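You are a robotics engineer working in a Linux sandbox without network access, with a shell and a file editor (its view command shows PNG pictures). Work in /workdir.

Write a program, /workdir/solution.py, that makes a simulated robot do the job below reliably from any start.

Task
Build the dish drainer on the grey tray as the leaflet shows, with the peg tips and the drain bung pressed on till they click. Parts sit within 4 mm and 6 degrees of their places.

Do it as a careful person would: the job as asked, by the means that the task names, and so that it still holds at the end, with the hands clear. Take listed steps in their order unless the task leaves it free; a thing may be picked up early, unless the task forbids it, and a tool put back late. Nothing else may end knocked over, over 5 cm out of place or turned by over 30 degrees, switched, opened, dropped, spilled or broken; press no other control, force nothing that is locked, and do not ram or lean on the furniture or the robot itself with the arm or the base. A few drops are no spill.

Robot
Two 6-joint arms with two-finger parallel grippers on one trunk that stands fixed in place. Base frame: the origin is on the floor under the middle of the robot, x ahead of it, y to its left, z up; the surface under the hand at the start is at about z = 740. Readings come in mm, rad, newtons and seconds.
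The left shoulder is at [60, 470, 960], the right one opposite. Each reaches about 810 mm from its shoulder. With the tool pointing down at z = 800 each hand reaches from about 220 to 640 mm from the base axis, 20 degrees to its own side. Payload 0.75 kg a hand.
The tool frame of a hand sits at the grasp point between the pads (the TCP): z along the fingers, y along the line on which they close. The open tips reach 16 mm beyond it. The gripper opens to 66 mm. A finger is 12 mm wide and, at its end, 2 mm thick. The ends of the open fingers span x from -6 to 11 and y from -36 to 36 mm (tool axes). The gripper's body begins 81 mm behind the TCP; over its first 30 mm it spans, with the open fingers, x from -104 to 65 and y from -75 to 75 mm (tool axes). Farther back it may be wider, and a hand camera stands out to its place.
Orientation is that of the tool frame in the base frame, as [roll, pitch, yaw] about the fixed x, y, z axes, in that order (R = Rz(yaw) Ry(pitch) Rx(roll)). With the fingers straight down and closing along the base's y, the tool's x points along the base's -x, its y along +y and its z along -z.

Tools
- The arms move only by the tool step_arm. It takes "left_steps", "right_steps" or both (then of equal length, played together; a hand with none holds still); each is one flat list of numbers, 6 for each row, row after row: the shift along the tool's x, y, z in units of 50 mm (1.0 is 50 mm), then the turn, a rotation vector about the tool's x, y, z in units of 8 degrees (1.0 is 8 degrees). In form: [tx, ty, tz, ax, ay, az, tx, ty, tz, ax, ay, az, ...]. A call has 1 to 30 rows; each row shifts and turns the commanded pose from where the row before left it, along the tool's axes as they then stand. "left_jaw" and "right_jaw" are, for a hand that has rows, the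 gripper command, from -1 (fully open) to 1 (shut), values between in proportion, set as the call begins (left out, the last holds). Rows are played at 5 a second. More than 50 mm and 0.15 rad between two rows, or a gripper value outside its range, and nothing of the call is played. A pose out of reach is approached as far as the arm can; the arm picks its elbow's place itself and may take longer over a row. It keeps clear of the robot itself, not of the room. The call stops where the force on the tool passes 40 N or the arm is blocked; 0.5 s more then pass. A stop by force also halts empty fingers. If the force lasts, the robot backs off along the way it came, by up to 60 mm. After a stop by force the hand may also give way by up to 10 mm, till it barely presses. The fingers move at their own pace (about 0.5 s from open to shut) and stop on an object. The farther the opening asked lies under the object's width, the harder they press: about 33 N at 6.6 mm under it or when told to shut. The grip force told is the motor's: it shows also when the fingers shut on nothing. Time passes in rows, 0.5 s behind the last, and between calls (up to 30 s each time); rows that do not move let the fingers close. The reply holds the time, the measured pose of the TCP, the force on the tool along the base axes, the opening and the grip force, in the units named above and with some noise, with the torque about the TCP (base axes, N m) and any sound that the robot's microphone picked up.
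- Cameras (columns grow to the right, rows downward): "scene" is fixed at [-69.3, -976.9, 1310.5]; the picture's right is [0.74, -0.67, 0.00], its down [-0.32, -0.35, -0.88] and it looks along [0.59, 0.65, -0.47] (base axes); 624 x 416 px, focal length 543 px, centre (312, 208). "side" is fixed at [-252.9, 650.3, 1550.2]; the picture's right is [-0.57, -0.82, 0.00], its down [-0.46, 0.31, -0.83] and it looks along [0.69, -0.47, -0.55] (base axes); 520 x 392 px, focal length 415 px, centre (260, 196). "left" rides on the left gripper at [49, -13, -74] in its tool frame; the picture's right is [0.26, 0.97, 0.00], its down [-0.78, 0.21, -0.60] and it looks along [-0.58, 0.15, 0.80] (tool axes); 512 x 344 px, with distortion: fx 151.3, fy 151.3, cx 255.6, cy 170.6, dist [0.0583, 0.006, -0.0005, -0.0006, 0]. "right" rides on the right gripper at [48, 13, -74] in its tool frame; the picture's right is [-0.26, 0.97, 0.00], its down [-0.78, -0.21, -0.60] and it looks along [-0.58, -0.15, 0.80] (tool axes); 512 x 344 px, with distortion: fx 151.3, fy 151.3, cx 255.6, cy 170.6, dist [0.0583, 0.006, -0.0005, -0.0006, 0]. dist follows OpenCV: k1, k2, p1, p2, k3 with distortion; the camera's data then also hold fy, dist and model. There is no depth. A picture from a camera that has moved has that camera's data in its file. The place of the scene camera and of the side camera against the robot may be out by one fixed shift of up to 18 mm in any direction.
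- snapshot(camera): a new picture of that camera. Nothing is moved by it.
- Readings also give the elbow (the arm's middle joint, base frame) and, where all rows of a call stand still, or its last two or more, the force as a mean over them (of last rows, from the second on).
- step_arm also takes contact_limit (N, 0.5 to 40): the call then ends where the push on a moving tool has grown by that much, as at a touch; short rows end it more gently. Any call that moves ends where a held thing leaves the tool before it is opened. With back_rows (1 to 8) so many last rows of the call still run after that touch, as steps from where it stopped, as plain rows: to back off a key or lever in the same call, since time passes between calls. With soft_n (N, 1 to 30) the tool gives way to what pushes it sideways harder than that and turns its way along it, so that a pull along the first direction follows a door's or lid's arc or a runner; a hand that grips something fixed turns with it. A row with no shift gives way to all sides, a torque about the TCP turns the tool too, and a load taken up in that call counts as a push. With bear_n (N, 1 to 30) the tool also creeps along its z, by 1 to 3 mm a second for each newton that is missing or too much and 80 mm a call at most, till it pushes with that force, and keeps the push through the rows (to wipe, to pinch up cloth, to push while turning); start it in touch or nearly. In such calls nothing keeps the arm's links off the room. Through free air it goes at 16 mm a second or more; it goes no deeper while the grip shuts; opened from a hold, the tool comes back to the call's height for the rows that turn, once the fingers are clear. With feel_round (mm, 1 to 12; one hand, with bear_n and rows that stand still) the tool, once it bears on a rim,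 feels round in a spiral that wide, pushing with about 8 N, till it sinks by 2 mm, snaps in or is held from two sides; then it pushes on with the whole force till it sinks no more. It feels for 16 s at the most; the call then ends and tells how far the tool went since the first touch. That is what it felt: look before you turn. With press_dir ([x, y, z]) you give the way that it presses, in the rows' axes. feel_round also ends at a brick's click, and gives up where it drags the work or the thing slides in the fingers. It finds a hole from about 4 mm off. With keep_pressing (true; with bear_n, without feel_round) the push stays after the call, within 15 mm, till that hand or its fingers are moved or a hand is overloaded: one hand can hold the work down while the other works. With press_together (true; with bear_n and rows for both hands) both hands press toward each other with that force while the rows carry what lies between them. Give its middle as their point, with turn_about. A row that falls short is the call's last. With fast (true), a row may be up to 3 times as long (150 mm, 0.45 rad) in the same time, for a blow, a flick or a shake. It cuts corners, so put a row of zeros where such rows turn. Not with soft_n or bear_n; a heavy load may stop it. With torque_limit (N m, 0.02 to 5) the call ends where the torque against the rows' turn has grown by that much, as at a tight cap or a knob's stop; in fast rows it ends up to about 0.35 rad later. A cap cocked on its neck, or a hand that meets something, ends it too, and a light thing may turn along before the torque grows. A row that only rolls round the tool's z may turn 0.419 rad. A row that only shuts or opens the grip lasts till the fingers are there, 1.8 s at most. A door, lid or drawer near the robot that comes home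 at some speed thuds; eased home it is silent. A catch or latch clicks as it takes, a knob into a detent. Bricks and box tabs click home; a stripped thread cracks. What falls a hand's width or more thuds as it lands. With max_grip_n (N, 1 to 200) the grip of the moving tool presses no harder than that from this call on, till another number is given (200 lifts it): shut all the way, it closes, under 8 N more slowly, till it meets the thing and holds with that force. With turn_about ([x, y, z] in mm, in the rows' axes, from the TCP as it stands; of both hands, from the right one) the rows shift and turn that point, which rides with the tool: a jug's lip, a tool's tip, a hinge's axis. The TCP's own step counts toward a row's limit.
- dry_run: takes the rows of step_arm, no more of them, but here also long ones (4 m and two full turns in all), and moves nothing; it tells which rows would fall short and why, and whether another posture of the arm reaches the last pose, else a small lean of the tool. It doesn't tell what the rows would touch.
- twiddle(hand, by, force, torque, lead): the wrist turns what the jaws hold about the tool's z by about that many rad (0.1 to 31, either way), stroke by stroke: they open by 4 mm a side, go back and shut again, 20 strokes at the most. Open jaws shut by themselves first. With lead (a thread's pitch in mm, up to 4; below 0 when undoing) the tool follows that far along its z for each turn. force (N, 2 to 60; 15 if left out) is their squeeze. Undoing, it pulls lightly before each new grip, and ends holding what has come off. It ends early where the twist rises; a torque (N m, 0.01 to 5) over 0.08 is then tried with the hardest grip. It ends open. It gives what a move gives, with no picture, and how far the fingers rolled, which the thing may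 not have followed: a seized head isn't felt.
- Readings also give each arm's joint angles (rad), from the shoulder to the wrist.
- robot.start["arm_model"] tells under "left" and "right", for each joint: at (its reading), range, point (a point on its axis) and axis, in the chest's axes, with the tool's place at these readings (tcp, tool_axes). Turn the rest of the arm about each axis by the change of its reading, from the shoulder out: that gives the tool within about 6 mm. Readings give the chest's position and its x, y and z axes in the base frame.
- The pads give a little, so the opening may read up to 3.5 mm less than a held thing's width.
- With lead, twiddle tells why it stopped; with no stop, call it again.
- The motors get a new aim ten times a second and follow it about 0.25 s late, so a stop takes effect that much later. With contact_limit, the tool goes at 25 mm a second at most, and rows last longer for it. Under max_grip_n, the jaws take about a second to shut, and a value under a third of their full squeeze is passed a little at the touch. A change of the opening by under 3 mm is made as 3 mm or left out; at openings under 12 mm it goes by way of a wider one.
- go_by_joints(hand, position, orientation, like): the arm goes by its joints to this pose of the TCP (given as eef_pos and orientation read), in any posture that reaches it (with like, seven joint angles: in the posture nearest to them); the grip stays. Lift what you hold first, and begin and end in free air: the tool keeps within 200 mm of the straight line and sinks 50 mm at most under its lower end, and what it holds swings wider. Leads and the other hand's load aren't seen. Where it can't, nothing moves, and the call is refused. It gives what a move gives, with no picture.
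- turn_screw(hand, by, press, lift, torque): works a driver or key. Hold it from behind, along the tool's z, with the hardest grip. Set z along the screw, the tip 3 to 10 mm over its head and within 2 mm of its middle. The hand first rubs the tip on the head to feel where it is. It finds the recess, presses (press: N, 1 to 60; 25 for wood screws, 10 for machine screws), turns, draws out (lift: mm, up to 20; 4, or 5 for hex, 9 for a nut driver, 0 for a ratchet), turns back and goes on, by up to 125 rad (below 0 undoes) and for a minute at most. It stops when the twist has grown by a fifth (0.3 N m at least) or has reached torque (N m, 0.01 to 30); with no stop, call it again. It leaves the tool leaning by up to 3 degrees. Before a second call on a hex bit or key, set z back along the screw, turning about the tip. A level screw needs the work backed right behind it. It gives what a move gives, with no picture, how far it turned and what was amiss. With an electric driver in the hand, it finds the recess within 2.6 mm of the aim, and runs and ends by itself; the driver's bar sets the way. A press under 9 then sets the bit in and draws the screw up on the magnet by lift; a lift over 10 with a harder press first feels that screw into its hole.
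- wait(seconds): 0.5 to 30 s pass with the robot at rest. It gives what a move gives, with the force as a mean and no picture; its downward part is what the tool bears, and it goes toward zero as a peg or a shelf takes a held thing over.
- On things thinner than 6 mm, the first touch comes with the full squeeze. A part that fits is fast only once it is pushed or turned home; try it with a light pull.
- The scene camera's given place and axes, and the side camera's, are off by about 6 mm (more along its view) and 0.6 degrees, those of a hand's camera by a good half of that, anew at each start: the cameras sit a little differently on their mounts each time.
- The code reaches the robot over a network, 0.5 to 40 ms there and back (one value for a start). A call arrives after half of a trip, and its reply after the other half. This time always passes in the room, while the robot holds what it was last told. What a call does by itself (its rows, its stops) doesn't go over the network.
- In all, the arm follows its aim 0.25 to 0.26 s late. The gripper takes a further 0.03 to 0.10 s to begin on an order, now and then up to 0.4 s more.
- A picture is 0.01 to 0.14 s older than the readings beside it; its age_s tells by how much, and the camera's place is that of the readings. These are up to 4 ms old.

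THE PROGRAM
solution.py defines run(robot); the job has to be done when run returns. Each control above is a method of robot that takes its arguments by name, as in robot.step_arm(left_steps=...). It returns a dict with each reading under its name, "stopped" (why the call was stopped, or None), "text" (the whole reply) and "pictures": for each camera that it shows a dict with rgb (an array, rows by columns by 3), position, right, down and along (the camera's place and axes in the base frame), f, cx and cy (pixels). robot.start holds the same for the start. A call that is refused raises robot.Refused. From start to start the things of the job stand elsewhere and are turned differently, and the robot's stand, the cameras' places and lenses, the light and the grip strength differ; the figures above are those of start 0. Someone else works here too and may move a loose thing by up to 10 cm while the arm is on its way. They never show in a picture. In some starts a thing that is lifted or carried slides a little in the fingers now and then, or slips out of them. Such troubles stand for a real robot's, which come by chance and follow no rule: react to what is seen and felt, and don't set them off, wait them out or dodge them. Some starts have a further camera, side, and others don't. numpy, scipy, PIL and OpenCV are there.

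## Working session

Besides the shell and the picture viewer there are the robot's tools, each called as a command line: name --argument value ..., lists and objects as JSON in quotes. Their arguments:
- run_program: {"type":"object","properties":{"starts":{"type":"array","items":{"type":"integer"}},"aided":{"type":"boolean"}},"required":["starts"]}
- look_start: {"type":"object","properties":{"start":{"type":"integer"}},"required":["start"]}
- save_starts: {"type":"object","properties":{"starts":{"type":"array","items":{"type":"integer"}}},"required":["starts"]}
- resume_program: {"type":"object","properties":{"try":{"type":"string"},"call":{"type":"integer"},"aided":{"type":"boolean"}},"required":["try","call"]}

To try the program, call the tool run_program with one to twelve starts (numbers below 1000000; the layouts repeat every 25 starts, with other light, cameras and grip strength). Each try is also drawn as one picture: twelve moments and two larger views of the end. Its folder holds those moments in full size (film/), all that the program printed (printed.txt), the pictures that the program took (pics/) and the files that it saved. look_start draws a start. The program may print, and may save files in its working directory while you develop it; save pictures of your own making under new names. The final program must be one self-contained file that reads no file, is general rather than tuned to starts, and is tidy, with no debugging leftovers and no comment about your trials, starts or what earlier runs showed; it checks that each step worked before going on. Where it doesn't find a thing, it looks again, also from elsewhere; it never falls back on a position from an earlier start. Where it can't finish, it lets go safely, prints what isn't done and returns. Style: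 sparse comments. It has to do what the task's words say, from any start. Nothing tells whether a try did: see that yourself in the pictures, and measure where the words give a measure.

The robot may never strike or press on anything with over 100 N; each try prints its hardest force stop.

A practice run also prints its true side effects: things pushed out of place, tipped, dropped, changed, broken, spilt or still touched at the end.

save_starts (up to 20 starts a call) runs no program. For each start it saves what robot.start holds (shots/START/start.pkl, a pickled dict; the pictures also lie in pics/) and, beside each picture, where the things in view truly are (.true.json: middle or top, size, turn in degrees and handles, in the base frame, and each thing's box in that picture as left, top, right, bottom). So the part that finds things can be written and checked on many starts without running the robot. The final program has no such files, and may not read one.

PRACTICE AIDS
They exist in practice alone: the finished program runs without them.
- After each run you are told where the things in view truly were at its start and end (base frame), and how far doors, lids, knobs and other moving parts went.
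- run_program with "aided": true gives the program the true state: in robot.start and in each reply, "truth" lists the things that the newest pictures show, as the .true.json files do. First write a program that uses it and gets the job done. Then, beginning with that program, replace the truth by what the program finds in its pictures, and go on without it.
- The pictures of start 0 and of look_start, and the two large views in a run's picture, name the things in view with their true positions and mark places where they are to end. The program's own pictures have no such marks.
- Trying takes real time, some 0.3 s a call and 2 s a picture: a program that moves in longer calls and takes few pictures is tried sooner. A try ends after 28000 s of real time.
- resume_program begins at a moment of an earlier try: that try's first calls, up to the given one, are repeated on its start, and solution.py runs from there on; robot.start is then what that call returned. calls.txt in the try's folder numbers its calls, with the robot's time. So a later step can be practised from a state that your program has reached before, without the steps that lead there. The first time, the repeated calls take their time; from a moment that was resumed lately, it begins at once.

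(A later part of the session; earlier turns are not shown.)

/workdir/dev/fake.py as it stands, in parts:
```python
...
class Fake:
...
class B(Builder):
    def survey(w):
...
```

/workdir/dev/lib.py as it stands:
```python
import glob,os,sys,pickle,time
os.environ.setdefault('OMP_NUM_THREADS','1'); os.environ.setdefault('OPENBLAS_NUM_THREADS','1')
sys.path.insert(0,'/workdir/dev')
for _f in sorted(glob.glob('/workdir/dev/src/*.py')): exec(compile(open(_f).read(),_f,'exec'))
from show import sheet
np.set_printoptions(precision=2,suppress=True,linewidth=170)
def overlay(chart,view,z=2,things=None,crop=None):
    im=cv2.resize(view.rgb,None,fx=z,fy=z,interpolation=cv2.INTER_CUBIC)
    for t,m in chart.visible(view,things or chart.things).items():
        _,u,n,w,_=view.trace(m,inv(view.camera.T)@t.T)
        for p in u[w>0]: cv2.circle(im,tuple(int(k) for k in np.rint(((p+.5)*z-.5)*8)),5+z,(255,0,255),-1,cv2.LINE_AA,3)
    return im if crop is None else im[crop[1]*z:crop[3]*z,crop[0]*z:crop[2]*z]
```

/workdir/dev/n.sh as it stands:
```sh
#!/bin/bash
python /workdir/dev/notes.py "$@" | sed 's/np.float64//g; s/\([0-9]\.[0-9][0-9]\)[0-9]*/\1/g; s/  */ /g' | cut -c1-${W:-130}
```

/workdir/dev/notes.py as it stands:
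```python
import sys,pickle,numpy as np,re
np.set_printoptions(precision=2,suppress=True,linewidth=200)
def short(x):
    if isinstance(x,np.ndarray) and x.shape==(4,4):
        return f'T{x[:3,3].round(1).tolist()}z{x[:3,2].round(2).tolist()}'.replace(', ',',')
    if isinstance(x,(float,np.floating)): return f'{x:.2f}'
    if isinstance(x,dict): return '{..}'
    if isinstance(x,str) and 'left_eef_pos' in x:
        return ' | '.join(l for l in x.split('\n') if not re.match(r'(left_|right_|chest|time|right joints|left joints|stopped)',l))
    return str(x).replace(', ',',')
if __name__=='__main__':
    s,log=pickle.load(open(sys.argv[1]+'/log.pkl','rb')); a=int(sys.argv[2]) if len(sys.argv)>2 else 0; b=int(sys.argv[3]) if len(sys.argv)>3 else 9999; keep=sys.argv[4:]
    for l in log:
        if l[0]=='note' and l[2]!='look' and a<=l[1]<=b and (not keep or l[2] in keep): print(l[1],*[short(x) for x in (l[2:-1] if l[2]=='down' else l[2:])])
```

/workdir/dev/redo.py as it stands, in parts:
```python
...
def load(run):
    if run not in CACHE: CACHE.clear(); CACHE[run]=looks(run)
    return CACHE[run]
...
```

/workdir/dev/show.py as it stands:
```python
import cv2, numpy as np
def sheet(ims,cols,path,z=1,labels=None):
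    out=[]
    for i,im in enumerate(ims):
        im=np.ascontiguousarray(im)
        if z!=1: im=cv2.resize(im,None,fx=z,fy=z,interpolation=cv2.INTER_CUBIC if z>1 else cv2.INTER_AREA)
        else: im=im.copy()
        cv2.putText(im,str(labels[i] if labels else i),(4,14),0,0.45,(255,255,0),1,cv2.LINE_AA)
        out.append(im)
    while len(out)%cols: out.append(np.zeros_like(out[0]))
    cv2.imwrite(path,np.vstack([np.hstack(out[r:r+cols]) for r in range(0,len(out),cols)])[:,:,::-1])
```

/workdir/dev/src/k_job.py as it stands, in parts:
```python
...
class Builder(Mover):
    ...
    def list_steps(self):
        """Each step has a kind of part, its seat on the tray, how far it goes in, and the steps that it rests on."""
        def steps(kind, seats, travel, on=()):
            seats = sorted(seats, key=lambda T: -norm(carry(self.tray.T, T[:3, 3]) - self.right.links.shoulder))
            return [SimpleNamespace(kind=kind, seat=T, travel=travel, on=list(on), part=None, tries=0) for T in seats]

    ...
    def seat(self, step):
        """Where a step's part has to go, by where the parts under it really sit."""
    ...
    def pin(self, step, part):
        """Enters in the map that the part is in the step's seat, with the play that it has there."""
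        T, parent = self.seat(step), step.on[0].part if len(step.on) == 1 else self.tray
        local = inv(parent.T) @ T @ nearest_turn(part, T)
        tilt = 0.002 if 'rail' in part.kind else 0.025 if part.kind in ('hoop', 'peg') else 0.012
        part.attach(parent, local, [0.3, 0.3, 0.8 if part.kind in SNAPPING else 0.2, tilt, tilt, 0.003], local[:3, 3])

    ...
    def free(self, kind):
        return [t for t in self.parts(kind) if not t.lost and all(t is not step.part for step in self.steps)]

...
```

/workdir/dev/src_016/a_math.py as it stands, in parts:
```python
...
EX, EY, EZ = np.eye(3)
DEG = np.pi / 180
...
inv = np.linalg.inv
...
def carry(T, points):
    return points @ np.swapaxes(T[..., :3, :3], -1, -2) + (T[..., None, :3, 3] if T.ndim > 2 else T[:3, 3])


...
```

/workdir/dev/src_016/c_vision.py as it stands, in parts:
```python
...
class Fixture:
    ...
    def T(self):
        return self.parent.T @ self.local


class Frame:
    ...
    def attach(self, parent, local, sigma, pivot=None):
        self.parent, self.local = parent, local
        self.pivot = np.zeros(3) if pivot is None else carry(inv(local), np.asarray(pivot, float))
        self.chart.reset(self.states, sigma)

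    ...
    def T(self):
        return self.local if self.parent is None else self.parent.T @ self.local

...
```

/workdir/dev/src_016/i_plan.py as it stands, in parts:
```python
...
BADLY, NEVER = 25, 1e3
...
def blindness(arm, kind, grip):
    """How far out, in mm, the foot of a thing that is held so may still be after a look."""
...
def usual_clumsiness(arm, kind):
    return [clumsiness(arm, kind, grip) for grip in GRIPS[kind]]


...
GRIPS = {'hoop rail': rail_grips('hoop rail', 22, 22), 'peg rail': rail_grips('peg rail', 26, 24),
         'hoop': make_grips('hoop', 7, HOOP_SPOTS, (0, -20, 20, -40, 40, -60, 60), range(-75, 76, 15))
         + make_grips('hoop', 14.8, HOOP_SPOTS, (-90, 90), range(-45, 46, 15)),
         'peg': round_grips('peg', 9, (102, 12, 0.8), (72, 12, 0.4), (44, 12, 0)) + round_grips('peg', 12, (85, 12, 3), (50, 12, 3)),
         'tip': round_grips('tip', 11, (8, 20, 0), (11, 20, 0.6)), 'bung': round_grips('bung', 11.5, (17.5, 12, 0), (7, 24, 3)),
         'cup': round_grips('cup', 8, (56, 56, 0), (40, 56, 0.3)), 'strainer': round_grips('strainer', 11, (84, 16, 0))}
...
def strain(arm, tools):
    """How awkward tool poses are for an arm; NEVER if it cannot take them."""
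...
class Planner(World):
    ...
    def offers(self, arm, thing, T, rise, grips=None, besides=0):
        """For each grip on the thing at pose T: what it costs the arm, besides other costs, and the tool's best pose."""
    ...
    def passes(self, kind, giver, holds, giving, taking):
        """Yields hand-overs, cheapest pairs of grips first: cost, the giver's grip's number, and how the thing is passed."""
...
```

```bash
cd /workdir; cat > dev/g1.py <<'E'
"""per-grip setting costs for hoops in a layout"""
import sys; sys.path.insert(0,'/workdir/dev')
from fake import *
np.set_printoptions(precision=0,suppress=True,linewidth=200)
def desc(g,arm=None):
    G=g.T; pinch=carry(G,EZ*g.depth); lean=np.arctan2(-G[0,2],-G[2,2])/DEG; roll=np.arcsin(G[2,1])/DEG
    return f"x{pinch[0]:4.0f} z{pinch[2]:3.0f} lean{lean:4.0f} roll{roll:4.0f}"+(f" cam{(G@arm.camera.local)[:3,3]}" if arm else '')
def setup(st,upto):
    r=Fake(st); w=B(r); w.st=st; w.out=[]; w.missing,w.clicked,w.failures=set(),set(),collections.Counter(); w.survey(); w.steps=w.list_steps()
    for s in w.steps[:upto]:
        p=sorted(w.free(s.kind),key=lambda t:t.T[1,3])[0]; p.attach(w.mat,inv(w.mat.T)@w.seat(s),[1]*6); s.part=p; w.pin(s,p)
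    return w
if __name__=='__main__':
  for st in map(int,sys.argv[2:]):
    w=setup(st,3+int(sys.argv[1])); s=w.steps[3+int(sys.argv[1])]; goal=w.seat(s); t=sorted(w.free('hoop'),key=lambda t:t.T[1,3])[0]
    print('layout',st,'tray',w.tray.T[:3,3],round(np.arctan2(w.tray.T[1,0],w.tray.T[0,0])/DEG),'seat',goal[:3,3],'hoop',t.T[:3,3])
    for arm in w.arms:
        cl=np.array(usual_clumsiness(arm,'hoop')); c,tools=w.offers(arm,t,goal,34,None,cl)
        for i in np.argsort(c)[:5]:
            if c[i]<NEVER: print('  ',arm.hand[0],f'{c[i]:.1f} own {GRIPS["hoop"][i].cost:.1f} clumsy {cl[i]:.1f} blind {blindness(arm,"hoop",GRIPS["hoop"][i]):.2f} strain {strain(arm,tools[i]):.1f}',desc(GRIPS['hoop'][i],arm))
E
python dev/g1.py 0 1 13 19 18 23 8 0; python dev/g1.py 5 1 13 18
```

```text
layout 1 tray [ 476. -207.  750.] -10 seat [ 519. -243.  755.] hoop [543.  50. 754.]
   r 2.2 own 1.3 clumsy 0.9 blind 0.79 strain 0.0 x  18 z 88 lean  -0 roll -20 cam[-32.  40. 160.]
   r 5.6 own 1.9 clumsy 3.1 blind 0.85 strain 0.7 x   0 z 88 lean -76 roll  20 cam[-91.  21.  67.]
   r 6.5 own 4.2 clumsy 1.2 blind 0.86 strain 0.8 x  18 z 88 lean -49 roll  60 cam[-66. -33. 122.]
   r 6.6 own 1.6 clumsy 3.9 blind 0.78 strain 1.1 x   0 z 88 lean -75 roll   0 cam[-91.  13.  61.]
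   r 6.9 own 2.9 clumsy 3.3 blind 0.56 strain 0.7 x  18 z 88 lean -76 roll  20 cam[-73.  21.  67.]
layout 13 tray [ 440. -194.  750.] 1 seat [ 489. -221.  755.] hoop [556.  65. 754.]
   r 2.4 own 1.3 clumsy 1.0 blind 0.83 strain 0.0 x  18 z 88 lean  -0 roll -20 cam[-30.  41. 159.]
   r 5.0 own 1.9 clumsy 2.6 blind 0.86 strain 0.5 x   0 z 88 lean -76 roll  20 cam[-91.  22.  69.]
   r 5.6 own 1.6 clumsy 3.4 blind 0.79 strain 0.6 x   0 z 88 lean -75 roll   0 cam[-91.  14.  63.]
   r 6.2 own 2.9 clumsy 2.7 blind 0.58 strain 0.6 x  18 z 88 lean -76 roll  20 cam[-73.  22.  69.]
   r 6.8 own 2.0 clumsy 4.4 blind 0.86 strain 0.4 x  18 z 88 lean -60 roll   0 cam[-76.  14.  87.]
layout 19 tray [465. -61. 750.] 3 seat [515. -86. 755.] hoop [556. 115. 754.]
   l 9.8 own 1.3 clumsy 6.5 blind 1.06 strain 1.9 x   0 z 88 lean -62 roll  20 cam[-90. -11.  82.]
   l 12.4 own 2.3 clumsy 5.2 blind 0.73 strain 4.9 x  18 z 88 lean -62 roll  20 cam[-72. -11.  82.]
   l 13.9 own 0.9 clumsy 11.1 blind 1.53 strain 1.9 x   0 z 88 lean -47 roll  20 cam[-88. -19. 104.]
   l 15.6 own 1.9 clumsy 7.2 blind 1.28 strain 6.6 x  18 z 88 lean -47 roll  20 cam[-70. -19. 104.]
   l 16.6 own 2.6 clumsy 6.8 blind 1.07 strain 7.2 x -18 z 88 lean -75 roll   0 cam[-105.  -12.   63.]
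   r 3.3 own 1.3 clumsy 1.3 blind 0.87 strain 0.7 x  18 z 88 lean  -0 roll -20 cam[-29.  39. 160.]
   r 4.8 own 1.9 clumsy 1.8 blind 0.84 strain 1.1 x   0 z 88 lean -76 roll  20 cam[-90.  20.  69.]
   r 6.1 own 2.9 clumsy 2.0 blind 0.55 strain 1.2 x  18 z 88 lean -76 roll  20 cam[-72.  20.  69.]
   r 6.6 own 1.6 clumsy 4.1 blind 0.79 strain 1.0 x   0 z 88 lean -75 roll   0 cam[-90.  12.  63.]
   r 7.7 own 2.0 clumsy 5.1 blind 0.87 strain 0.6 x  18 z 88 lean -60 roll   0 cam[-76.  12.  88.]
layout 18 tray [ 437. -250.  750.] 89 seat [ 466. -201.  755.] hoop [556. -35. 754.]
   r 3.3 own 1.3 clumsy 1.2 blind 0.87 strain 0.4 x  18 z 88 lean  -0 roll -20 cam[-29.  40. 159.]
   r 3.7 own 2.4 clumsy 1.0 blind 0.82 strain 0.3 x  18 z 88 lean -19 roll  40 cam[-49. -32. 147.]
   r 8.1 own 2.1 clumsy 5.8 blind 0.70 strain 0.1 x  48 z 52 lean  14 roll   0 cam[ 29.  21. 142.]
   r 8.2 own 2.3 clumsy 4.9 blind 0.81 strain 1.0 x  18 z 88 lean -62 roll -20 cam[-76.  12.  83.]
   r 8.2 own 0.4 clumsy 7.8 blind 1.45 strain 0.1 x   0 z 88 lean -16 roll -20 cam[-67.  35. 145.]
layout 23 tray [ 513. -181.  750.] 90 seat [ 541. -132.  755.] hoop [606.  65. 754.]
   r 3.3 own 2.4 clumsy 0.8 blind 0.77 strain 0.1 x  18 z 88 lean -19 roll  40 cam[-50. -34. 145.]
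   r 3.4 own 1.3 clumsy 1.1 blind 0.84 strain 0.9 x  18 z 88 lean  -0 roll -20 cam[-31.  38. 160.]
   r 6.2 own 2.3 clumsy 3.5 blind 1.14 strain 0.4 x  18 z 88 lean  -0 roll  40 cam[-31. -43. 157.]
   r 7.6 own 1.4 clumsy 6.1 blind 0.99 strain 0.0 x  18 z 88 lean -16 roll  20 cam[-50. -12. 153.]
   r 8.4 own 2.0 clumsy 5.4 blind 0.85 strain 1.0 x  18 z 88 lean -60 roll   0 cam[-76.  11.  86.]
layout 8 tray [ 470. -160.  750.] -90 seat [442. -39. 755.] hoop [556.  65. 754.]
   l 3.9 own 1.3 clumsy 0.9 blind 0.79 strain 1.6 x  18 z 88 lean  -0 roll  20 cam[-31. -40. 159.]
   l 6.3 own 1.9 clumsy 2.9 blind 0.83 strain 1.4 x   0 z 88 lean -76 roll -20 cam[-90. -22.  68.]
   l 7.5 own 1.6 clumsy 3.6 blind 0.75 strain 2.3 x   0 z 88 lean -75 roll   0 cam[-90. -13.  61.]
   l 7.7 own 2.9 clumsy 3.2 blind 0.54 strain 1.6 x  18 z 88 lean -76 roll -20 cam[-72. -22.  68.]
   l 7.9 own 2.3 clumsy 4.7 blind 0.87 strain 0.8 x  18 z 88 lean -62 roll -20 cam[-76. -14.  90.]
   r 2.5 own 1.3 clumsy 0.9 blind 0.79 strain 0.3 x  18 z 88 lean  -0 roll -20 cam[-32.  40. 159.]
   r 3.9 own 2.4 clumsy 0.8 blind 0.75 strain 0.7 x  18 z 88 lean -19 roll  40 cam[-51. -32. 146.]
   r 6.5 own 2.3 clumsy 4.1 blind 1.18 strain 0.1 x  18 z 88 lean  -0 roll  40 cam[-32. -42. 158.]
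   r 6.7 own 1.6 clumsy 3.8 blind 0.78 strain 1.4 x   0 z 88 lean -75 roll   0 cam[-91.  13.  61.]
   r 7.2 own 2.0 clumsy 4.7 blind 0.85 strain 0.4 x  18 z 88 lean -60 roll   0 cam[-77.  13.  85.]
layout 0 tray [ 470. -260.  750.] -90 seat [ 442. -139.  755.] hoop [556. -35. 754.]
   l 12.1 own 3.1 clumsy 4.4 blind 0.92 strain 4.5 x  41 z 81 lean   8 roll  27 cam[  1. -38. 158.]
   l 12.9 own 2.9 clumsy 8.4 blind 0.96 strain 1.6 x -18 z 88 lean -53 roll -40 cam[-109.    4.  112.]
   l 14.6 own 4.1 clumsy 8.9 blind 1.22 strain 1.6 x  48 z 52 lean  37 roll   0 cam[ 56. -23. 143.]
   l 16.7 own 3.3 clumsy 4.8 blind 0.66 strain 8.6 x -18 z 88 lean -66 roll -40 cam[-112.  -12.   94.]
   l 20.0 own 2.4 clumsy 15.0 blind 1.50 strain 2.6 x -41 z 81 lean -45 roll -14 cam[-132.   15.  102.]
   r 3.2 own 1.3 clumsy 1.0 blind 0.83 strain 0.8 x  18 z 88 lean  -0 roll -20 cam[-30.  41. 159.]
   r 3.7 own 2.4 clumsy 0.8 blind 0.77 strain 0.5 x  18 z 88 lean -19 roll  40 cam[-49. -31. 148.]
   r 7.3 own 2.3 clumsy 4.5 blind 0.82 strain 0.5 x  18 z 88 lean -62 roll -20 cam[-76.  13.  82.]
   r 7.7 own 2.0 clumsy 4.4 blind 0.87 strain 1.3 x  18 z 88 lean -60 roll   0 cam[-76.  15.  87.]
   r 7.8 own 2.1 clumsy 5.5 blind 0.78 strain 0.1 x  48 z 52 lean  14 roll   0 cam[ 29.  22. 143.]
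layout 1 tray [ 476. -207.  750.] -10 seat [ 352. -214.  755.] hoop [537. 220. 754.]
   l 15.6 own 1.3 clumsy 6.8 blind 1.13 strain 7.4 x   0 z 88 lean -62 roll  20 cam[-94. -12.  82.]
   l 19.1 own 2.3 clumsy 14.1 blind 1.54 strain 2.7 x -18 z 88 lean -62 roll  20 cam[-112.  -12.   82.]
   l 20.7 own 3.1 clumsy 15.7 blind 1.27 strain 1.8 x  48 z 52 lean  43 roll   0 cam[ 74.  -5. 143.]
   l 21.4 own 5.8 clumsy 11.4 blind 1.14 strain 3.9 x  48 z 52 lean  27 roll   0 cam[ 71.  13. 143.]
   l 24.5 own 1.9 clumsy 19.3 blind 1.85 strain 3.4 x -18 z 88 lean -47 roll  20 cam[-109.  -20.  104.]
   r 2.2 own 1.3 clumsy 0.9 blind 0.79 strain 0.0 x  18 z 88 lean  -0 roll -20 cam[-32.  40. 160.]
   r 4.6 own 2.4 clumsy 0.8 blind 0.75 strain 0.9 x  18 z 88 lean -19 roll  40 cam[-51. -32. 146.]
   r 5.9 own 4.2 clumsy 1.2 blind 0.86 strain 0.3 x  18 z 88 lean -49 roll  60 cam[-66. -33. 122.]
   r 6.2 own 2.3 clumsy 3.0 blind 1.09 strain 0.5 x  18 z 88 lean  -0 roll  40 cam[-32. -42. 158.]
   r 7.5 own 3.1 clumsy 4.4 blind 0.92 strain 0.1 x  41 z 81 lean   8 roll -27 cam[  0.  39. 159.]
layout 13 tray [ 440. -194.  750.] 1 seat [ 320. -224.  755.] hoop [556. 235. 754.]
   l 13.4 own 1.0 clumsy 7.3 blind 1.18 strain 5.1 x   0 z 88 lean -60 roll   0 cam[-94. -12.  85.]
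   l 13.6 own 1.9 clumsy 8.4 blind 1.47 strain 3.3 x   0 z 88 lean -53 roll  40 cam[-91. -23.  97.]
   l 16.7 own 2.0 clumsy 13.1 blind 1.49 strain 1.6 x -18 z 88 lean -60 roll   0 cam[-112.  -12.   85.]
   l 18.4 own 2.8 clumsy 13.9 blind 1.31 strain 1.7 x  48 z 52 lean  45 roll   0 cam[ 70. -12. 143.]
   l 19.0 own 0.9 clumsy 12.1 blind 1.58 strain 6.0 x   0 z 88 lean -47 roll  20 cam[-91. -19. 104.]
   r 2.4 own 1.3 clumsy 1.0 blind 0.83 strain 0.0 x  18 z 88 lean  -0 roll -20 cam[-30.  41. 159.]
   r 4.7 own 2.4 clumsy 0.9 blind 0.77 strain 0.8 x  18 z 88 lean -19 roll  40 cam[-49. -31. 148.]
   r 7.6 own 2.1 clumsy 5.5 blind 0.72 strain 0.0 x  48 z 52 lean  14 roll   0 cam[ 29.  22. 143.]
   r 7.8 own 2.0 clumsy 4.4 blind 0.86 strain 0.6 x  18 z 88 lean -60 roll   0 cam[-76.  14.  87.]
   r 8.4 own 3.1 clumsy 5.2 blind 1.03 strain 0.1 x  41 z 81 lean   8 roll -27 cam[  2.  41. 158.]
layout 18 tray [ 437. -250.  750.] 89 seat [ 463. -371.  755.] hoop [556. 135. 754.]
   r 2.6 own 1.3 clumsy 1.2 blind 0.87 strain 0.0 x  18 z 88 lean  -0 roll -20 cam[-29.  40. 159.]
   r 3.5 own 2.4 clumsy 1.0 blind 0.82 strain 0.1 x  18 z 88 lean -19 roll  40 cam[-49. -32. 147.]
   r 8.0 own 2.1 clumsy 5.8 blind 0.70 strain 0.0 x  48 z 52 lean  14 roll   0 cam[ 29.  21. 142.]
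   r 8.2 own 0.4 clumsy 7.8 blind 1.45 strain 0.1 x   0 z 88 lean -16 roll -20 cam[-67.  35. 145.]
   r 9.4 own 1.4 clumsy 7.9 blind 1.11 strain 0.1 x  18 z 88 lean -16 roll  20 cam[-49. -10. 154.]
```

```bash
cd /workdir; cat > dev/g2.py <<'E'
import sys; sys.path.insert(0,'/workdir/dev')
from g1 import *
G=GRIPS['hoop']
for st in map(int,sys.argv[2:]):
    w=setup(st,3+int(sys.argv[1])); s=w.steps[3+int(sys.argv[1])]; goal=w.seat(s); t=sorted(w.free('hoop'),key=lambda t:t.T[1,3])[0]
    print('layout',st,'seat',goal[:3,3],'hoop',t.T[:3,3])
    cl=np.array(usual_clumsiness(w.right,'hoop')); c,_=w.offers(w.right,t,goal,34,None,cl)
    for arm in w.arms:
        p,_=w.offers(arm,t,t.T,30)
        for i in np.argsort(p)[:7 if arm is w.left else 3]:
            if p[i]<NEVER: print('  pick',arm.hand[0],f'{p[i]:.1f} own {G[i].cost:.1f}',desc(G[i]),f'set {c[i]:.1f}')
    p,_=w.offers(w.left,t,t.T,30)
    for k in np.argsort(c)[:5]:
        cc=np.full(len(c),NEVER); cc[k]=c[k]
        res=sorted(itertools.islice(w.passes('hoop',w.left,G,p,cc),20),key=lambda r:r[0])
        print('  take',f'{c[k]:.1f}',desc(G[k]),'<-',*[f'{r[0]:.1f} ({p[r[1]]:.1f}) '+desc(G[r[1]])+' |' for r in res[:2]])
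E
python dev/g2.py 0 1 13 0; python dev/g2.py 3 1 13 0;  python dev/g2.py 5 1 18 0
```

```text
layout 1 seat [ 519. -243.  755.] hoop [543.  50. 754.]
  pick l 0.8 own 0.6 x   0 z 88 lean -32 roll -20 set 20.1
  pick l 1.1 own 0.4 x   0 z 88 lean -16 roll -20 set 11.2
  pick l 1.4 own 1.1 x   0 z 88 lean  32 roll  20 set 32.9
  pick l 1.6 own 0.6 x   0 z 88 lean  16 roll  20 set 32.6
  pick l 1.6 own 0.2 x   0 z 88 lean -30 roll   0 set 22.6
  pick l 1.7 own 1.4 x -18 z 88 lean -16 roll -20 set 32.4
  pick l 1.8 own 1.6 x -18 z 88 lean -32 roll -20 set 31.4
  pick r 3.0 own 2.4 x -41 z 81 lean -45 roll  14 set 18.0
  pick r 3.3 own 0.9 x   0 z 88 lean -47 roll  20 set 24.2
  pick r 3.4 own 2.1 x -41 z 81 lean -29 roll  14 set 21.8
  take 2.2 x  18 z 88 lean  -0 roll -20 <- 11.9 (8.6) x -41 z 81 lean -61 roll  14 | 12.3 (8.9) x  41 z 81 lean  61 roll -14 |
  take 5.6 x   0 z 88 lean -76 roll  20 <- 8.3 (2.1) x -41 z 81 lean -13 roll -14 | 9.0 (2.7) x  41 z 81 lean  13 roll  14 |
  take 6.5 x  18 z 88 lean -49 roll  60 <- 10.8 (2.8) x  41 z 81 lean  30 roll   0 | 11.6 (3.2) x -41 z 81 lean -15 roll   0 |
  take 6.6 x   0 z 88 lean -75 roll   0 <- 9.2 (2.1) x -41 z 81 lean -13 roll -14 | 9.9 (2.7) x  41 z 81 lean  13 roll  14 |
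  take 6.9 x  18 z 88 lean -76 roll  20 <- 11.0 (3.3) x  48 z 52 lean  14 roll   0 | 11.0 (3.5) x  48 z 52 lean  15 roll   0 |
layout 13 seat [ 489. -221.  755.] hoop [556.  65. 754.]
  pick l 0.9 own 0.6 x   0 z 88 lean -32 roll -20 set 20.0
  pick l 1.2 own 0.4 x   0 z 88 lean -16 roll -20 set 8.9
  pick l 1.4 own 0.2 x   0 z 88 lean -30 roll   0 set 21.5
  pick l 1.4 own 1.1 x   0 z 88 lean  32 roll  20 set 33.2
  pick l 1.7 own 0.6 x   0 z 88 lean  16 roll  20 set 33.2
  pick l 1.7 own 1.4 x -18 z 88 lean -16 roll -20 set 32.4
  pick l 1.9 own 1.6 x -18 z 88 lean -32 roll -20 set 30.6
  pick r 3.6 own 1.9 x   0 z 88 lean -53 roll  40 set 35.1
  pick r 3.7 own 1.6 x   0 z 88 lean -37 roll  40 set 19.4
  pick r 3.8 own 2.4 x -41 z 81 lean -45 roll  14 set 17.6
  take 2.4 x  18 z 88 lean  -0 roll -20 <- 9.6 (6.1) x -41 z 81 lean -61 roll  14 | 10.0 (6.5) x  41 z 81 lean  61 roll -14 |
  take 5.0 x   0 z 88 lean -76 roll  20 <- 7.6 (2.1) x -41 z 81 lean -13 roll -14 | 8.2 (2.7) x  41 z 81 lean  30 roll   0 |
  take 5.6 x   0 z 88 lean -75 roll   0 <- 8.2 (2.1) x -41 z 81 lean -13 roll -14 | 8.8 (2.7) x  41 z 81 lean  30 roll   0 |
  take 6.2 x  18 z 88 lean -76 roll  20 <- 10.1 (3.3) x  48 z 52 lean  15 roll   0 | 10.2 (3.2) x  48 z 52 lean  14 roll   0 |
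  take 6.8 x  18 z 88 lean -60 roll   0 <- 10.5 (2.7) x  41 z 81 lean  30 roll   0 | 11.3 (3.3) x  48 z 52 lean  15 roll   0 |
layout 0 seat [ 442. -139.  755.] hoop [556. -35. 754.]
  pick l 3.8 own 1.6 x -18 z 88 lean -32 roll -20 set 30.2
  pick l 4.0 own 2.6 x  41 z 81 lean  29 roll  14 set 25.1
  pick l 4.4 own 2.1 x  18 z 88 lean  32 roll  20 set 34.8
  pick r 1.0 own 0.6 x   0 z 88 lean -32 roll  20 set 42.4
  pick r 1.6 own 0.9 x   0 z 88 lean -47 roll  20 set 23.5
  pick r 1.6 own 1.1 x   0 z 88 lean  32 roll -20 set 35.7
  take 3.2 x  18 z 88 lean  -0 roll -20 <-
  take 3.7 x  18 z 88 lean -19 roll  40 <-
  take 7.3 x  18 z 88 lean -62 roll -20 <- 12.4 (4.0) x  41 z 81 lean  29 roll  14 |
  take 7.7 x  18 z 88 lean -60 roll   0 <- 13.0 (4.0) x  41 z 81 lean  29 roll  14 |
  take 7.8 x  48 z 52 lean  14 roll   0 <-
layout 1 seat [ 419. -225.  755.] hoop [539. 152. 754.]
  pick l 0.3 own 0.1 x   0 z 88 lean -15 roll   0 set 19.6
  pick l 0.3 own 0.2 x   0 z 88 lean -30 roll   0 set 22.6
  pick l 0.4 own 0.4 x   0 z 88 lean -16 roll -20 set 11.5
  pick l 0.6 own 0.3 x   0 z 88 lean  -0 roll -20 set 30.3
  pick l 0.7 own 0.3 x   0 z 88 lean  15 roll   0 set 34.1
  pick l 0.9 own 0.6 x   0 z 88 lean -32 roll  20 set 37.7
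  pick l 1.0 own 0.8 x   0 z 88 lean  30 roll   0 set 34.6
  take 2.2 x  18 z 88 lean  -0 roll -20 <-
  take 5.9 x  18 z 88 lean -49 roll  60 <- 9.3 (1.6) x -41 z 81 lean -15 roll   0 | 9.9 (2.4) x  41 z 81 lean  30 roll   0 |
  take 7.5 x  41 z 81 lean   8 roll -27 <- 11.3 (0.9) x   0 z 88 lean -32 roll  20 | 11.4 (1.8) x -18 z 88 lean -32 roll  20 |
  take 8.0 x  48 z 52 lean  14 roll   0 <-
  take 8.4 x  18 z 88 lean -60 roll   0 <- 11.7 (2.1) x  48 z 52 lean  15 roll   0 | 11.9 (2.4) x  41 z 81 lean  30 roll   0 |
layout 13 seat [ 387. -223.  755.] hoop [556. 167. 754.]
  pick l 0.3 own 0.2 x   0 z 88 lean -30 roll   0 set 21.5
  pick l 0.3 own 0.1 x   0 z 88 lean -15 roll   0 set 15.3
  pick l 0.4 own 0.4 x   0 z 88 lean -16 roll -20 set 8.9
  pick l 0.8 own 0.3 x   0 z 88 lean  15 roll   0 set 33.5
  pick l 0.8 own 0.3 x   0 z 88 lean  -0 roll -20 set 30.4
  pick l 0.9 own 0.6 x   0 z 88 lean -32 roll  20 set 38.0
  pick l 1.0 own 0.8 x   0 z 88 lean  30 roll   0 set 34.0
  take 2.4 x  18 z 88 lean  -0 roll -20 <-
  take 7.3 x  18 z 88 lean -60 roll   0 <- 10.7 (2.2) x  48 z 52 lean  15 roll   0 | 10.8 (2.5) x  41 z 81 lean  30 roll   0 |
  take 7.6 x  48 z 52 lean  14 roll   0 <-
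  take 8.3 x   0 z 88 lean -60 roll   0 <- 11.3 (2.5) x  41 z 81 lean  30 roll   0 | 11.3 (2.0) x  41 z 81 lean  15 roll   0 |
  take 8.4 x  41 z 81 lean   8 roll -27 <- 12.1 (0.9) x   0 z 88 lean -32 roll  20 | 12.3 (1.7) x -18 z 88 lean -32 roll  20 |
layout 0 seat [ 442. -241.  755.] hoop [556.  67. 754.]
  pick l 0.9 own 0.6 x   0 z 88 lean -32 roll -20 set 19.5
  pick l 1.1 own 0.4 x   0 z 88 lean -16 roll -20 set 8.9
  pick l 1.3 own 0.2 x   0 z 88 lean -30 roll   0 set 21.2
  pick l 1.4 own 1.1 x   0 z 88 lean  32 roll  20 set 33.1
  pick l 1.6 own 0.6 x   0 z 88 lean  16 roll  20 set 32.9
  pick l 1.7 own 1.4 x -18 z 88 lean -16 roll -20 set 32.1
  pick l 1.9 own 1.2 x -18 z 88 lean -30 roll   0 set 32.1
  pick r 3.9 own 2.6 x -18 z 88 lean -37 roll  40 set 1002.6
  pick r 4.0 own 1.6 x   0 z 88 lean -37 roll  40 set 1001.6
  pick r 4.5 own 3.1 x  18 z 88 lean  37 roll -40 set 1003.1
  take 2.4 x  18 z 88 lean  -0 roll -20 <-
  take 3.4 x  18 z 88 lean -19 roll  40 <-
  take 7.8 x  48 z 52 lean  14 roll   0 <- 13.4 (3.9) x  18 z 88 lean  47 roll  20 |
  take 8.2 x  41 z 81 lean   8 roll -27 <-
  take 8.9 x   0 z 88 lean -16 roll -20 <-
layout 1 seat [ 352. -214.  755.] hoop [537. 220. 754.]
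  pick l 0.1 own 0.1 x   0 z 88 lean -15 roll   0 set 19.6
  pick l 0.3 own 0.3 x   0 z 88 lean  -0 roll -20 set 30.3
  pick l 0.3 own 0.2 x   0 z 88 lean -30 roll   0 set 22.8
  pick l 0.4 own 0.0 x   0 z 88 lean  -0 roll   0 set 33.8
  pick l 0.4 own 0.4 x   0 z 88 lean -16 roll -20 set 11.1
  pick l 0.6 own 0.3 x   0 z 88 lean  15 roll   0 set 34.1
  pick l 0.6 own 0.4 x   0 z 88 lean -16 roll  20 set 21.5
  take 2.2 x  18 z 88 lean  -0 roll -20 <-
  take 4.6 x  18 z 88 lean -19 roll  40 <-
  take 5.9 x  18 z 88 lean -49 roll  60 <- 9.3 (1.6) x -41 z 81 lean -15 roll   0 | 9.6 (2.0) x -41 z 81 lean -13 roll  14 |
  take 6.2 x  18 z 88 lean  -0 roll  40 <-
  take 7.5 x  41 z 81 lean   8 roll -27 <- 10.3 (1.9) x   0 z 88 lean -37 roll  40 | 11.0 (0.7) x   0 z 88 lean -32 roll  20 |
layout 18 seat [ 463. -371.  755.] hoop [556. 135. 754.]
  pick l 0.3 own 0.2 x   0 z 88 lean -30 roll   0 set 23.7
  pick l 0.4 own 0.4 x   0 z 88 lean -16 roll -20 set 8.2
  pick l 0.8 own 0.1 x   0 z 88 lean -15 roll   0 set 15.4
  pick l 1.0 own 0.8 x   0 z 88 lean  30 roll   0 set 34.7
  pick l 1.2 own 0.6 x   0 z 88 lean  16 roll  20 set 32.5
  pick l 1.2 own 0.6 x   0 z 88 lean -32 roll -20 set 19.4
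  pick l 1.3 own 0.3 x   0 z 88 lean  15 roll   0 set 33.9
  take 2.6 x  18 z 88 lean  -0 roll -20 <-
  take 3.5 x  18 z 88 lean -19 roll  40 <- 7.8 (2.9) x -41 z 81 lean  -8 roll -27 |
  take 8.0 x  48 z 52 lean  14 roll   0 <-
  take 8.2 x   0 z 88 lean -16 roll -20 <-
  take 9.4 x  18 z 88 lean -16 roll  20 <-
layout 0 seat [ 442. -309.  755.] hoop [556. 135. 754.]
  pick l 0.3 own 0.2 x   0 z 88 lean -30 roll   0 set 21.6
  pick l 0.4 own 0.4 x   0 z 88 lean -16 roll -20 set 8.9
  pick l 0.8 own 0.1 x   0 z 88 lean -15 roll   0 set 15.3
  pick l 1.0 own 0.8 x   0 z 88 lean  30 roll   0 set 34.2
  pick l 1.2 own 0.6 x   0 z 88 lean  16 roll  20 set 32.9
  pick l 1.2 own 0.6 x   0 z 88 lean -32 roll -20 set 19.6
  pick l 1.3 own 0.3 x   0 z 88 lean  15 roll   0 set 33.4
  take 2.4 x  18 z 88 lean  -0 roll -20 <-
  take 3.4 x  18 z 88 lean -19 roll  40 <- 7.7 (2.9) x -41 z 81 lean  -8 roll -27 |
  take 7.7 x  48 z 52 lean  14 roll   0 <-
  take 8.2 x  41 z 81 lean   8 roll -27 <- 12.2 (1.6) x   0 z 88 lean  -0 roll -40 | 12.3 (2.1) x -18 z 88 lean -32 roll  20 |
  take 8.9 x   0 z 88 lean -16 roll -20 <-
```

```bash
cd /workdir; cat dev/h28.py; cat dev/ov2.py; cat > dev/h30.py <<'E'
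# all looks at a held hoop: match sequence per hoop
import sys; sys.path.insert(0,'/workdir/dev')
from lib import *
for run in sys.argv[1:]:
    s,log=pickle.load(open(run+'/log.pkl','rb')); out=[]
    for l in log:
        if l[0]!='note': continue
        if l[2]=='look':
            st=l[4]
            for h,A in st['arms'].items():
                if A['held'] is not None and st['things'][A['held']][0]=='hoop' and A['held'] in l[5]:
                    t=st['things'][A['held']]; out.append(f"{h[0].upper() if h==l[3] else h[0]}{t[2]*100:.0f}"+(f"@{l[1]}" if t[2]<.33 else ''))
        if l[2] in('released','setback') and out: print(run[5:],l[1],' '.join(out),l[3] if l[2]=='setback' else ''); out=[]
E
python dev/h30.py runs/016_start{151,153,158,163,168,174,173} | cut -c1-330
```

```text
# compact feeler trace: run a b
import sys; sys.path.insert(0,'/workdir/dev')
from lib import *
r=sys.argv[1].replace('_','_start'); a,b=map(int,sys.argv[2:4])
s,log=pickle.load(open(f'/workdir/runs/{r}/log.pkl','rb')); L0=None; line=''
for l in log:
    if l[0]!='note' or not a<=l[1]<=b: continue
    if l[2]=='plan': print(line); line=''; print(l[1],'plan',l[3],round(l[4]['cost'],1),l[4]['arm'],'pass' if 'passing' in l[4] else 'stop' if 'stop' in l[4] else ''); arm=l[4]['arm']; L0=None
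    if l[2]=='look':
        st=l[4]
        for h,A in st['arms'].items():
            if A['held'] is not None and (l[3]==h or A['held'] in l[5]):
                k,T,m,sh=st['things'][A['held']]; L=inv(A['T'])@T
                if L0 is None: L0=L
                D_=inv(L0)@L; line+=f" [{l[1]}{'w'*(l[3]!=h)} {D_[0,3]:.1f},{D_[1,3]:.1f},{D_[2,3]:.1f} m{m:.2f}]"
    if l[2]=='near': line+=f" a{l[3][0]:.1f},{l[3][1]:.1f}:"
    if l[2]=='down': line+=f" {l[4][2]:.1f}"+('' if norm(l[4][:2])<3.3 else f'({l[4][0]:.0f},{l[4][1]:.0f})')
    if l[2]=='push': line+=f" p{l[4][2]:.1f}"
    if l[2]=='side': line+=f" side{l[3]:.0f}"
    if l[2]=='seated': line+=f" S q{l[5]:.2f}>{l[6]:.2f} t{norm(l[8]):.0f}"
    if l[2] in('setback','released','rechecked'): print(line,l[1],l[2],l[3]); line=''
print(line)
import sys; sys.path.insert(0,'/workdir/dev')
from ov import *
ims=[];lab=[]
for a in sys.argv[1:]:
    r,n=a.split(':'); s,log,L=looks(glob.glob('runs/'+r.replace('_','_start'))[0]); d=not n.endswith('r'); n=max(k for k in L if k<=int(n.rstrip('r')))
    ims.append(draw(*L[n][:3],z=2,crop=(0,0,512,230) if os.environ.get("F") else (70,0,440,210),dots=d)); lab.append(a)
sheet(ims,2,'dev/v/a.png',labels=lab)
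016_start151 200 L70 L54 l48 l47 l52 R49 R49 R54 R53 R51 
016_start151 254 L66 L56 l60 l60 l52 R54 R46 R51 R50 R57 
016_start151 300 L69 L58 l61 l60 R58 R52 R52 R48 R50 
016_start151 356 L69 L60 l58 l53 R59 R47 R52 R52 R53 
016_start151 471 L70 L63 l46 l54 R53 R50 R45 R43 R45 R44 R45 R47 R45 R45 R44 R41 the hoop did not go in
016_start151 525 R47 R43 R41 R42 R43 R42 R43 R42 
016_start151 670 L58 L63 l50 l52 R16@553 R18@558 R9@560 R10@563 R11@578 R23@587 r43 R11@591 r27@592 R15@600 R8@604 r22@605 R10@617 R10@621 r21@622 R10@630 R10@634 r23@635 R8@643 R9@647 r21@648 R10@656 R9@660 r24@661 R11@669 the hoop did not go in
016_start151 690 R10@678 r20@680 r17@683 r21@685 the grip missed the hoop
016_start151 711 R12@699 r18@701 r17@704 r18@706 the grip missed the hoop
016_start151 732 R15@720 r18@722 r16@725 r21@727 the grip missed the hoop
016_start151 753 R11@741 r18@743 r18@746 r19@748 the grip missed the hoop
016_start151 774 R12@762 r19@764 r20@767 r21@769 the grip missed the hoop
016_start151 797 R11@783 r18@785 r18@788 r19@790 the grip missed the hoop
016_start151 820 R11@806 r18@808 r19@811 r19@813 the grip missed the hoop
016_start151 843 R9@829 r17@831 r19@834 r20@836 the grip missed the hoop
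016_start153 250 R55 R47 R49 R50 R51 
016_start153 280 R54 R51 R48 R53 R53 
016_start153 335 L68 L59 l49 l55 R48 R48 R52 R50 R55 
016_start153 350 L63 the hoop slipped out
016_start153 427 R39 the hoop is caught
016_start153 454 R40 the hoop is caught
016_start153 532 R40 the hoop is caught
016_start153 596 R47 the hoop is caught
016_start158 201 L51 L49 L58 L61 L60 
016_start158 257 L69 L59 l58 l56 l59 R56 R47 R56 R54 R66 
016_start158 306 L65 L57 l54 l56 R56 R56 R58 R60 R63 
016_start158 361 L70 L58 l56 l53 l55 R60 R57 R57 R55 R60 
016_start158 415 L68 L55 l55 l60 R57 R51 R56 R57 R60 
016_start158 505 L62 L61 l59 l61 l60 R20@444 R25@448 R15@450 R14@453 R11@462 R25@472 r41 R14@476 r48 R10@485 R11@489 r47 R10@500 R10@504 r48 the hoop is held badly
016_start158 516 R16@514 R22@516 the hoop is held badly
016_start158 522 R20@522 the hoop is held badly
016_start158 528 R18@528 the hoop is held badly
016_start158 534 R18@534 the hoop is held badly
016_start158 540 R25@540 the hoop is held badly
016_start158 546 R23@546 the hoop is held badly
016_start158 552 R22@552 the hoop is held badly
016_start158 558 R23@558 the hoop is held badly
016_start163 329 L61 L49 l50 l59 l54 R49 R48 R53 R52 R50 R48 r46 R50 r45 R52 r43 R53 r45 R55 r46 R56 r48 R55 r45 the hoop did not go in
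016_start163 389 R50 r58 r38 r39 L53 L59 l48 l55 l58 R55 R51 R53 R55 R55 
016_start163 437 L62 L47 l51 l54 R55 R50 R58 R54 R54 
016_start163 489 L61 L53 l56 l56 l57 R53 R45 R50 R51 R50 
016_start163 603 L60 L48 l57 l55 R52 R48 R48 R51 R51 R52 r50 R53 r57 R49 r56 R52 r52 R53 r53 R51 r54 R52 
016_start163 715 L62 L58 l56 l52 l53 R53 R53 R56 R56 R56 R56 r47 R53 r44 R55 r49 R57 r47 R49 r39 R52 r46 R48 r41 R50 
016_start163 812 L59 L48 l58 l57 l57 R51 R55 R48 R50 R25@765 R21@783 r39 R17@787 r41 R20@796 R22@800 r34 R20@809 
016_start168 210 R68 R63 R62 R63 R61 
016_start168 242 R68 R60 R67 R62 R68 
016_start168 276 R67 R60 R66 R65 R67 
016_start168 337 L58 L53 l70 l69 R67 R56 R57 R62 R61 R61 
016_start168 386 L70 L56 l63 l64 R66 R61 R65 R65 R66 
016_start168 403 L49 L50 l21@403 the holder is not where it was
016_start168 479 L26@457 l14@459 l13@462 l12@464 l9@467 the grip missed the hoop
016_start168 723 L62 L54 l65 l57 l53 l60 R51 R59 R64 R65 R66 
016_start174 225 R57 R56 R50 R48 R49 
016_start174 255 R57 R51 R50 R48 R52 
016_start174 306 L66 L47 l59 l57 R53 R54 R55 R56 R58 
016_start174 358 L53 L60 l59 l57 R58 R49 R52 R52 R51 
016_start174 411 L68 L49 l55 l53 R52 R47 R50 R55 R54 
016_start174 531 L67 L50 l57 l58 l54 R52 R49 R61 R59 R60 R62 r43 R63 r51 R64 r55 R62 r50 R60 r54 R62 r50 R64 r47 the hoop did not go in
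016_start174 596 R61 R58 R62 R59 R55 R61 R62 R59 
016_start173 262 L49 L19@244 l19@248 l26@250 l16@252 R57 R54 the tray is not where it was
016_start173 321 R51 R53 R53 R53 R55 r59 R57 r62 R57 r56 R51 
016_start173 394 L60 L60 l48 l58 R59 R46 R54 R52 R51 R56 r62 R55 r63 R57 
016_start173 448 L45 L56 l52 l49 l53 R51 R51 R53 R58 R63 
016_start173 497 L61 L62 l53 l56 R52 R52 R54 R55 R61 
016_start173 547 L64 L62 l51 l56 R54 R53 R55 R57 R62 
016_start173 595 L60 L65 l55 l55 R54 R54 R54 R55 R58 
```

```bash
cd /workdir; python dev/ov2.py 016_151:548 016_151:553 016_158:444 016_158:472 016_158:473 016_163:765; bash dev/n.sh runs/016_start158 430 446 plan; python - <<'E'
import pickle
s,log=pickle.load(open('/workdir/runs/016_start158/log.pkl','rb'))
for l in log:
    if l[0]=='call' and 434<=l[1]<=445 and 'left_width' in l[4]: print(l[1],l[2],[k for k in l[3]],l[4]['left_width'],l[4]['right_width'],l[4]['left_ft_force'],l[4]['right_ft_force'])
E
```

```text
446 plan hoop {..}
434 step_arm ['right_steps'] 4.6 19.2 [0.9, -2.7, 0.1] [5.1, 4.5, -1.1]
436 step_arm ['right_steps'] 4.6 19.2 [0.6, -4.0, 0.4] [-4.0, -3.6, 0.1]
438 go_by_joints ['hand', 'position', 'orientation', 'like'] 4.6 19.2 [0.6, -3.1, 0.0] [5.1, 4.4, -0.8]
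439 go_by_joints ['hand', 'position', 'orientation', 'like'] 4.6 19.2 [0.7, -2.9, 0.5] [-3.7, -5.1, -0.4]
440 go_by_joints ['hand', 'position', 'orientation', 'like'] 4.6 19.2 [1.1, -1.9, -0.6] [-1.3, -0.3, -1.1]
441 step_arm ['right_steps', 'max_grip_n', 'right_jaw'] 4.6 5.7 [0.9, -2.3, 0.6] [-0.3, 0.2, -1.0]
442 step_arm ['left_steps', 'max_grip_n', 'left_jaw'] 18.6 5.4 [-1.0, 3.5, -1.6] [-1.7, 0.8, -0.7]
443 step_arm ['left_steps'] 18.6 4.9 [2.0, -8.1, -0.3] [0.1, 0.6, -0.1]
445 step_arm ['left_steps', 'left_jaw'] 65.9 4.9 [4.6, 0.2, 1.2] [0.2, 0.3, 0.6]
```

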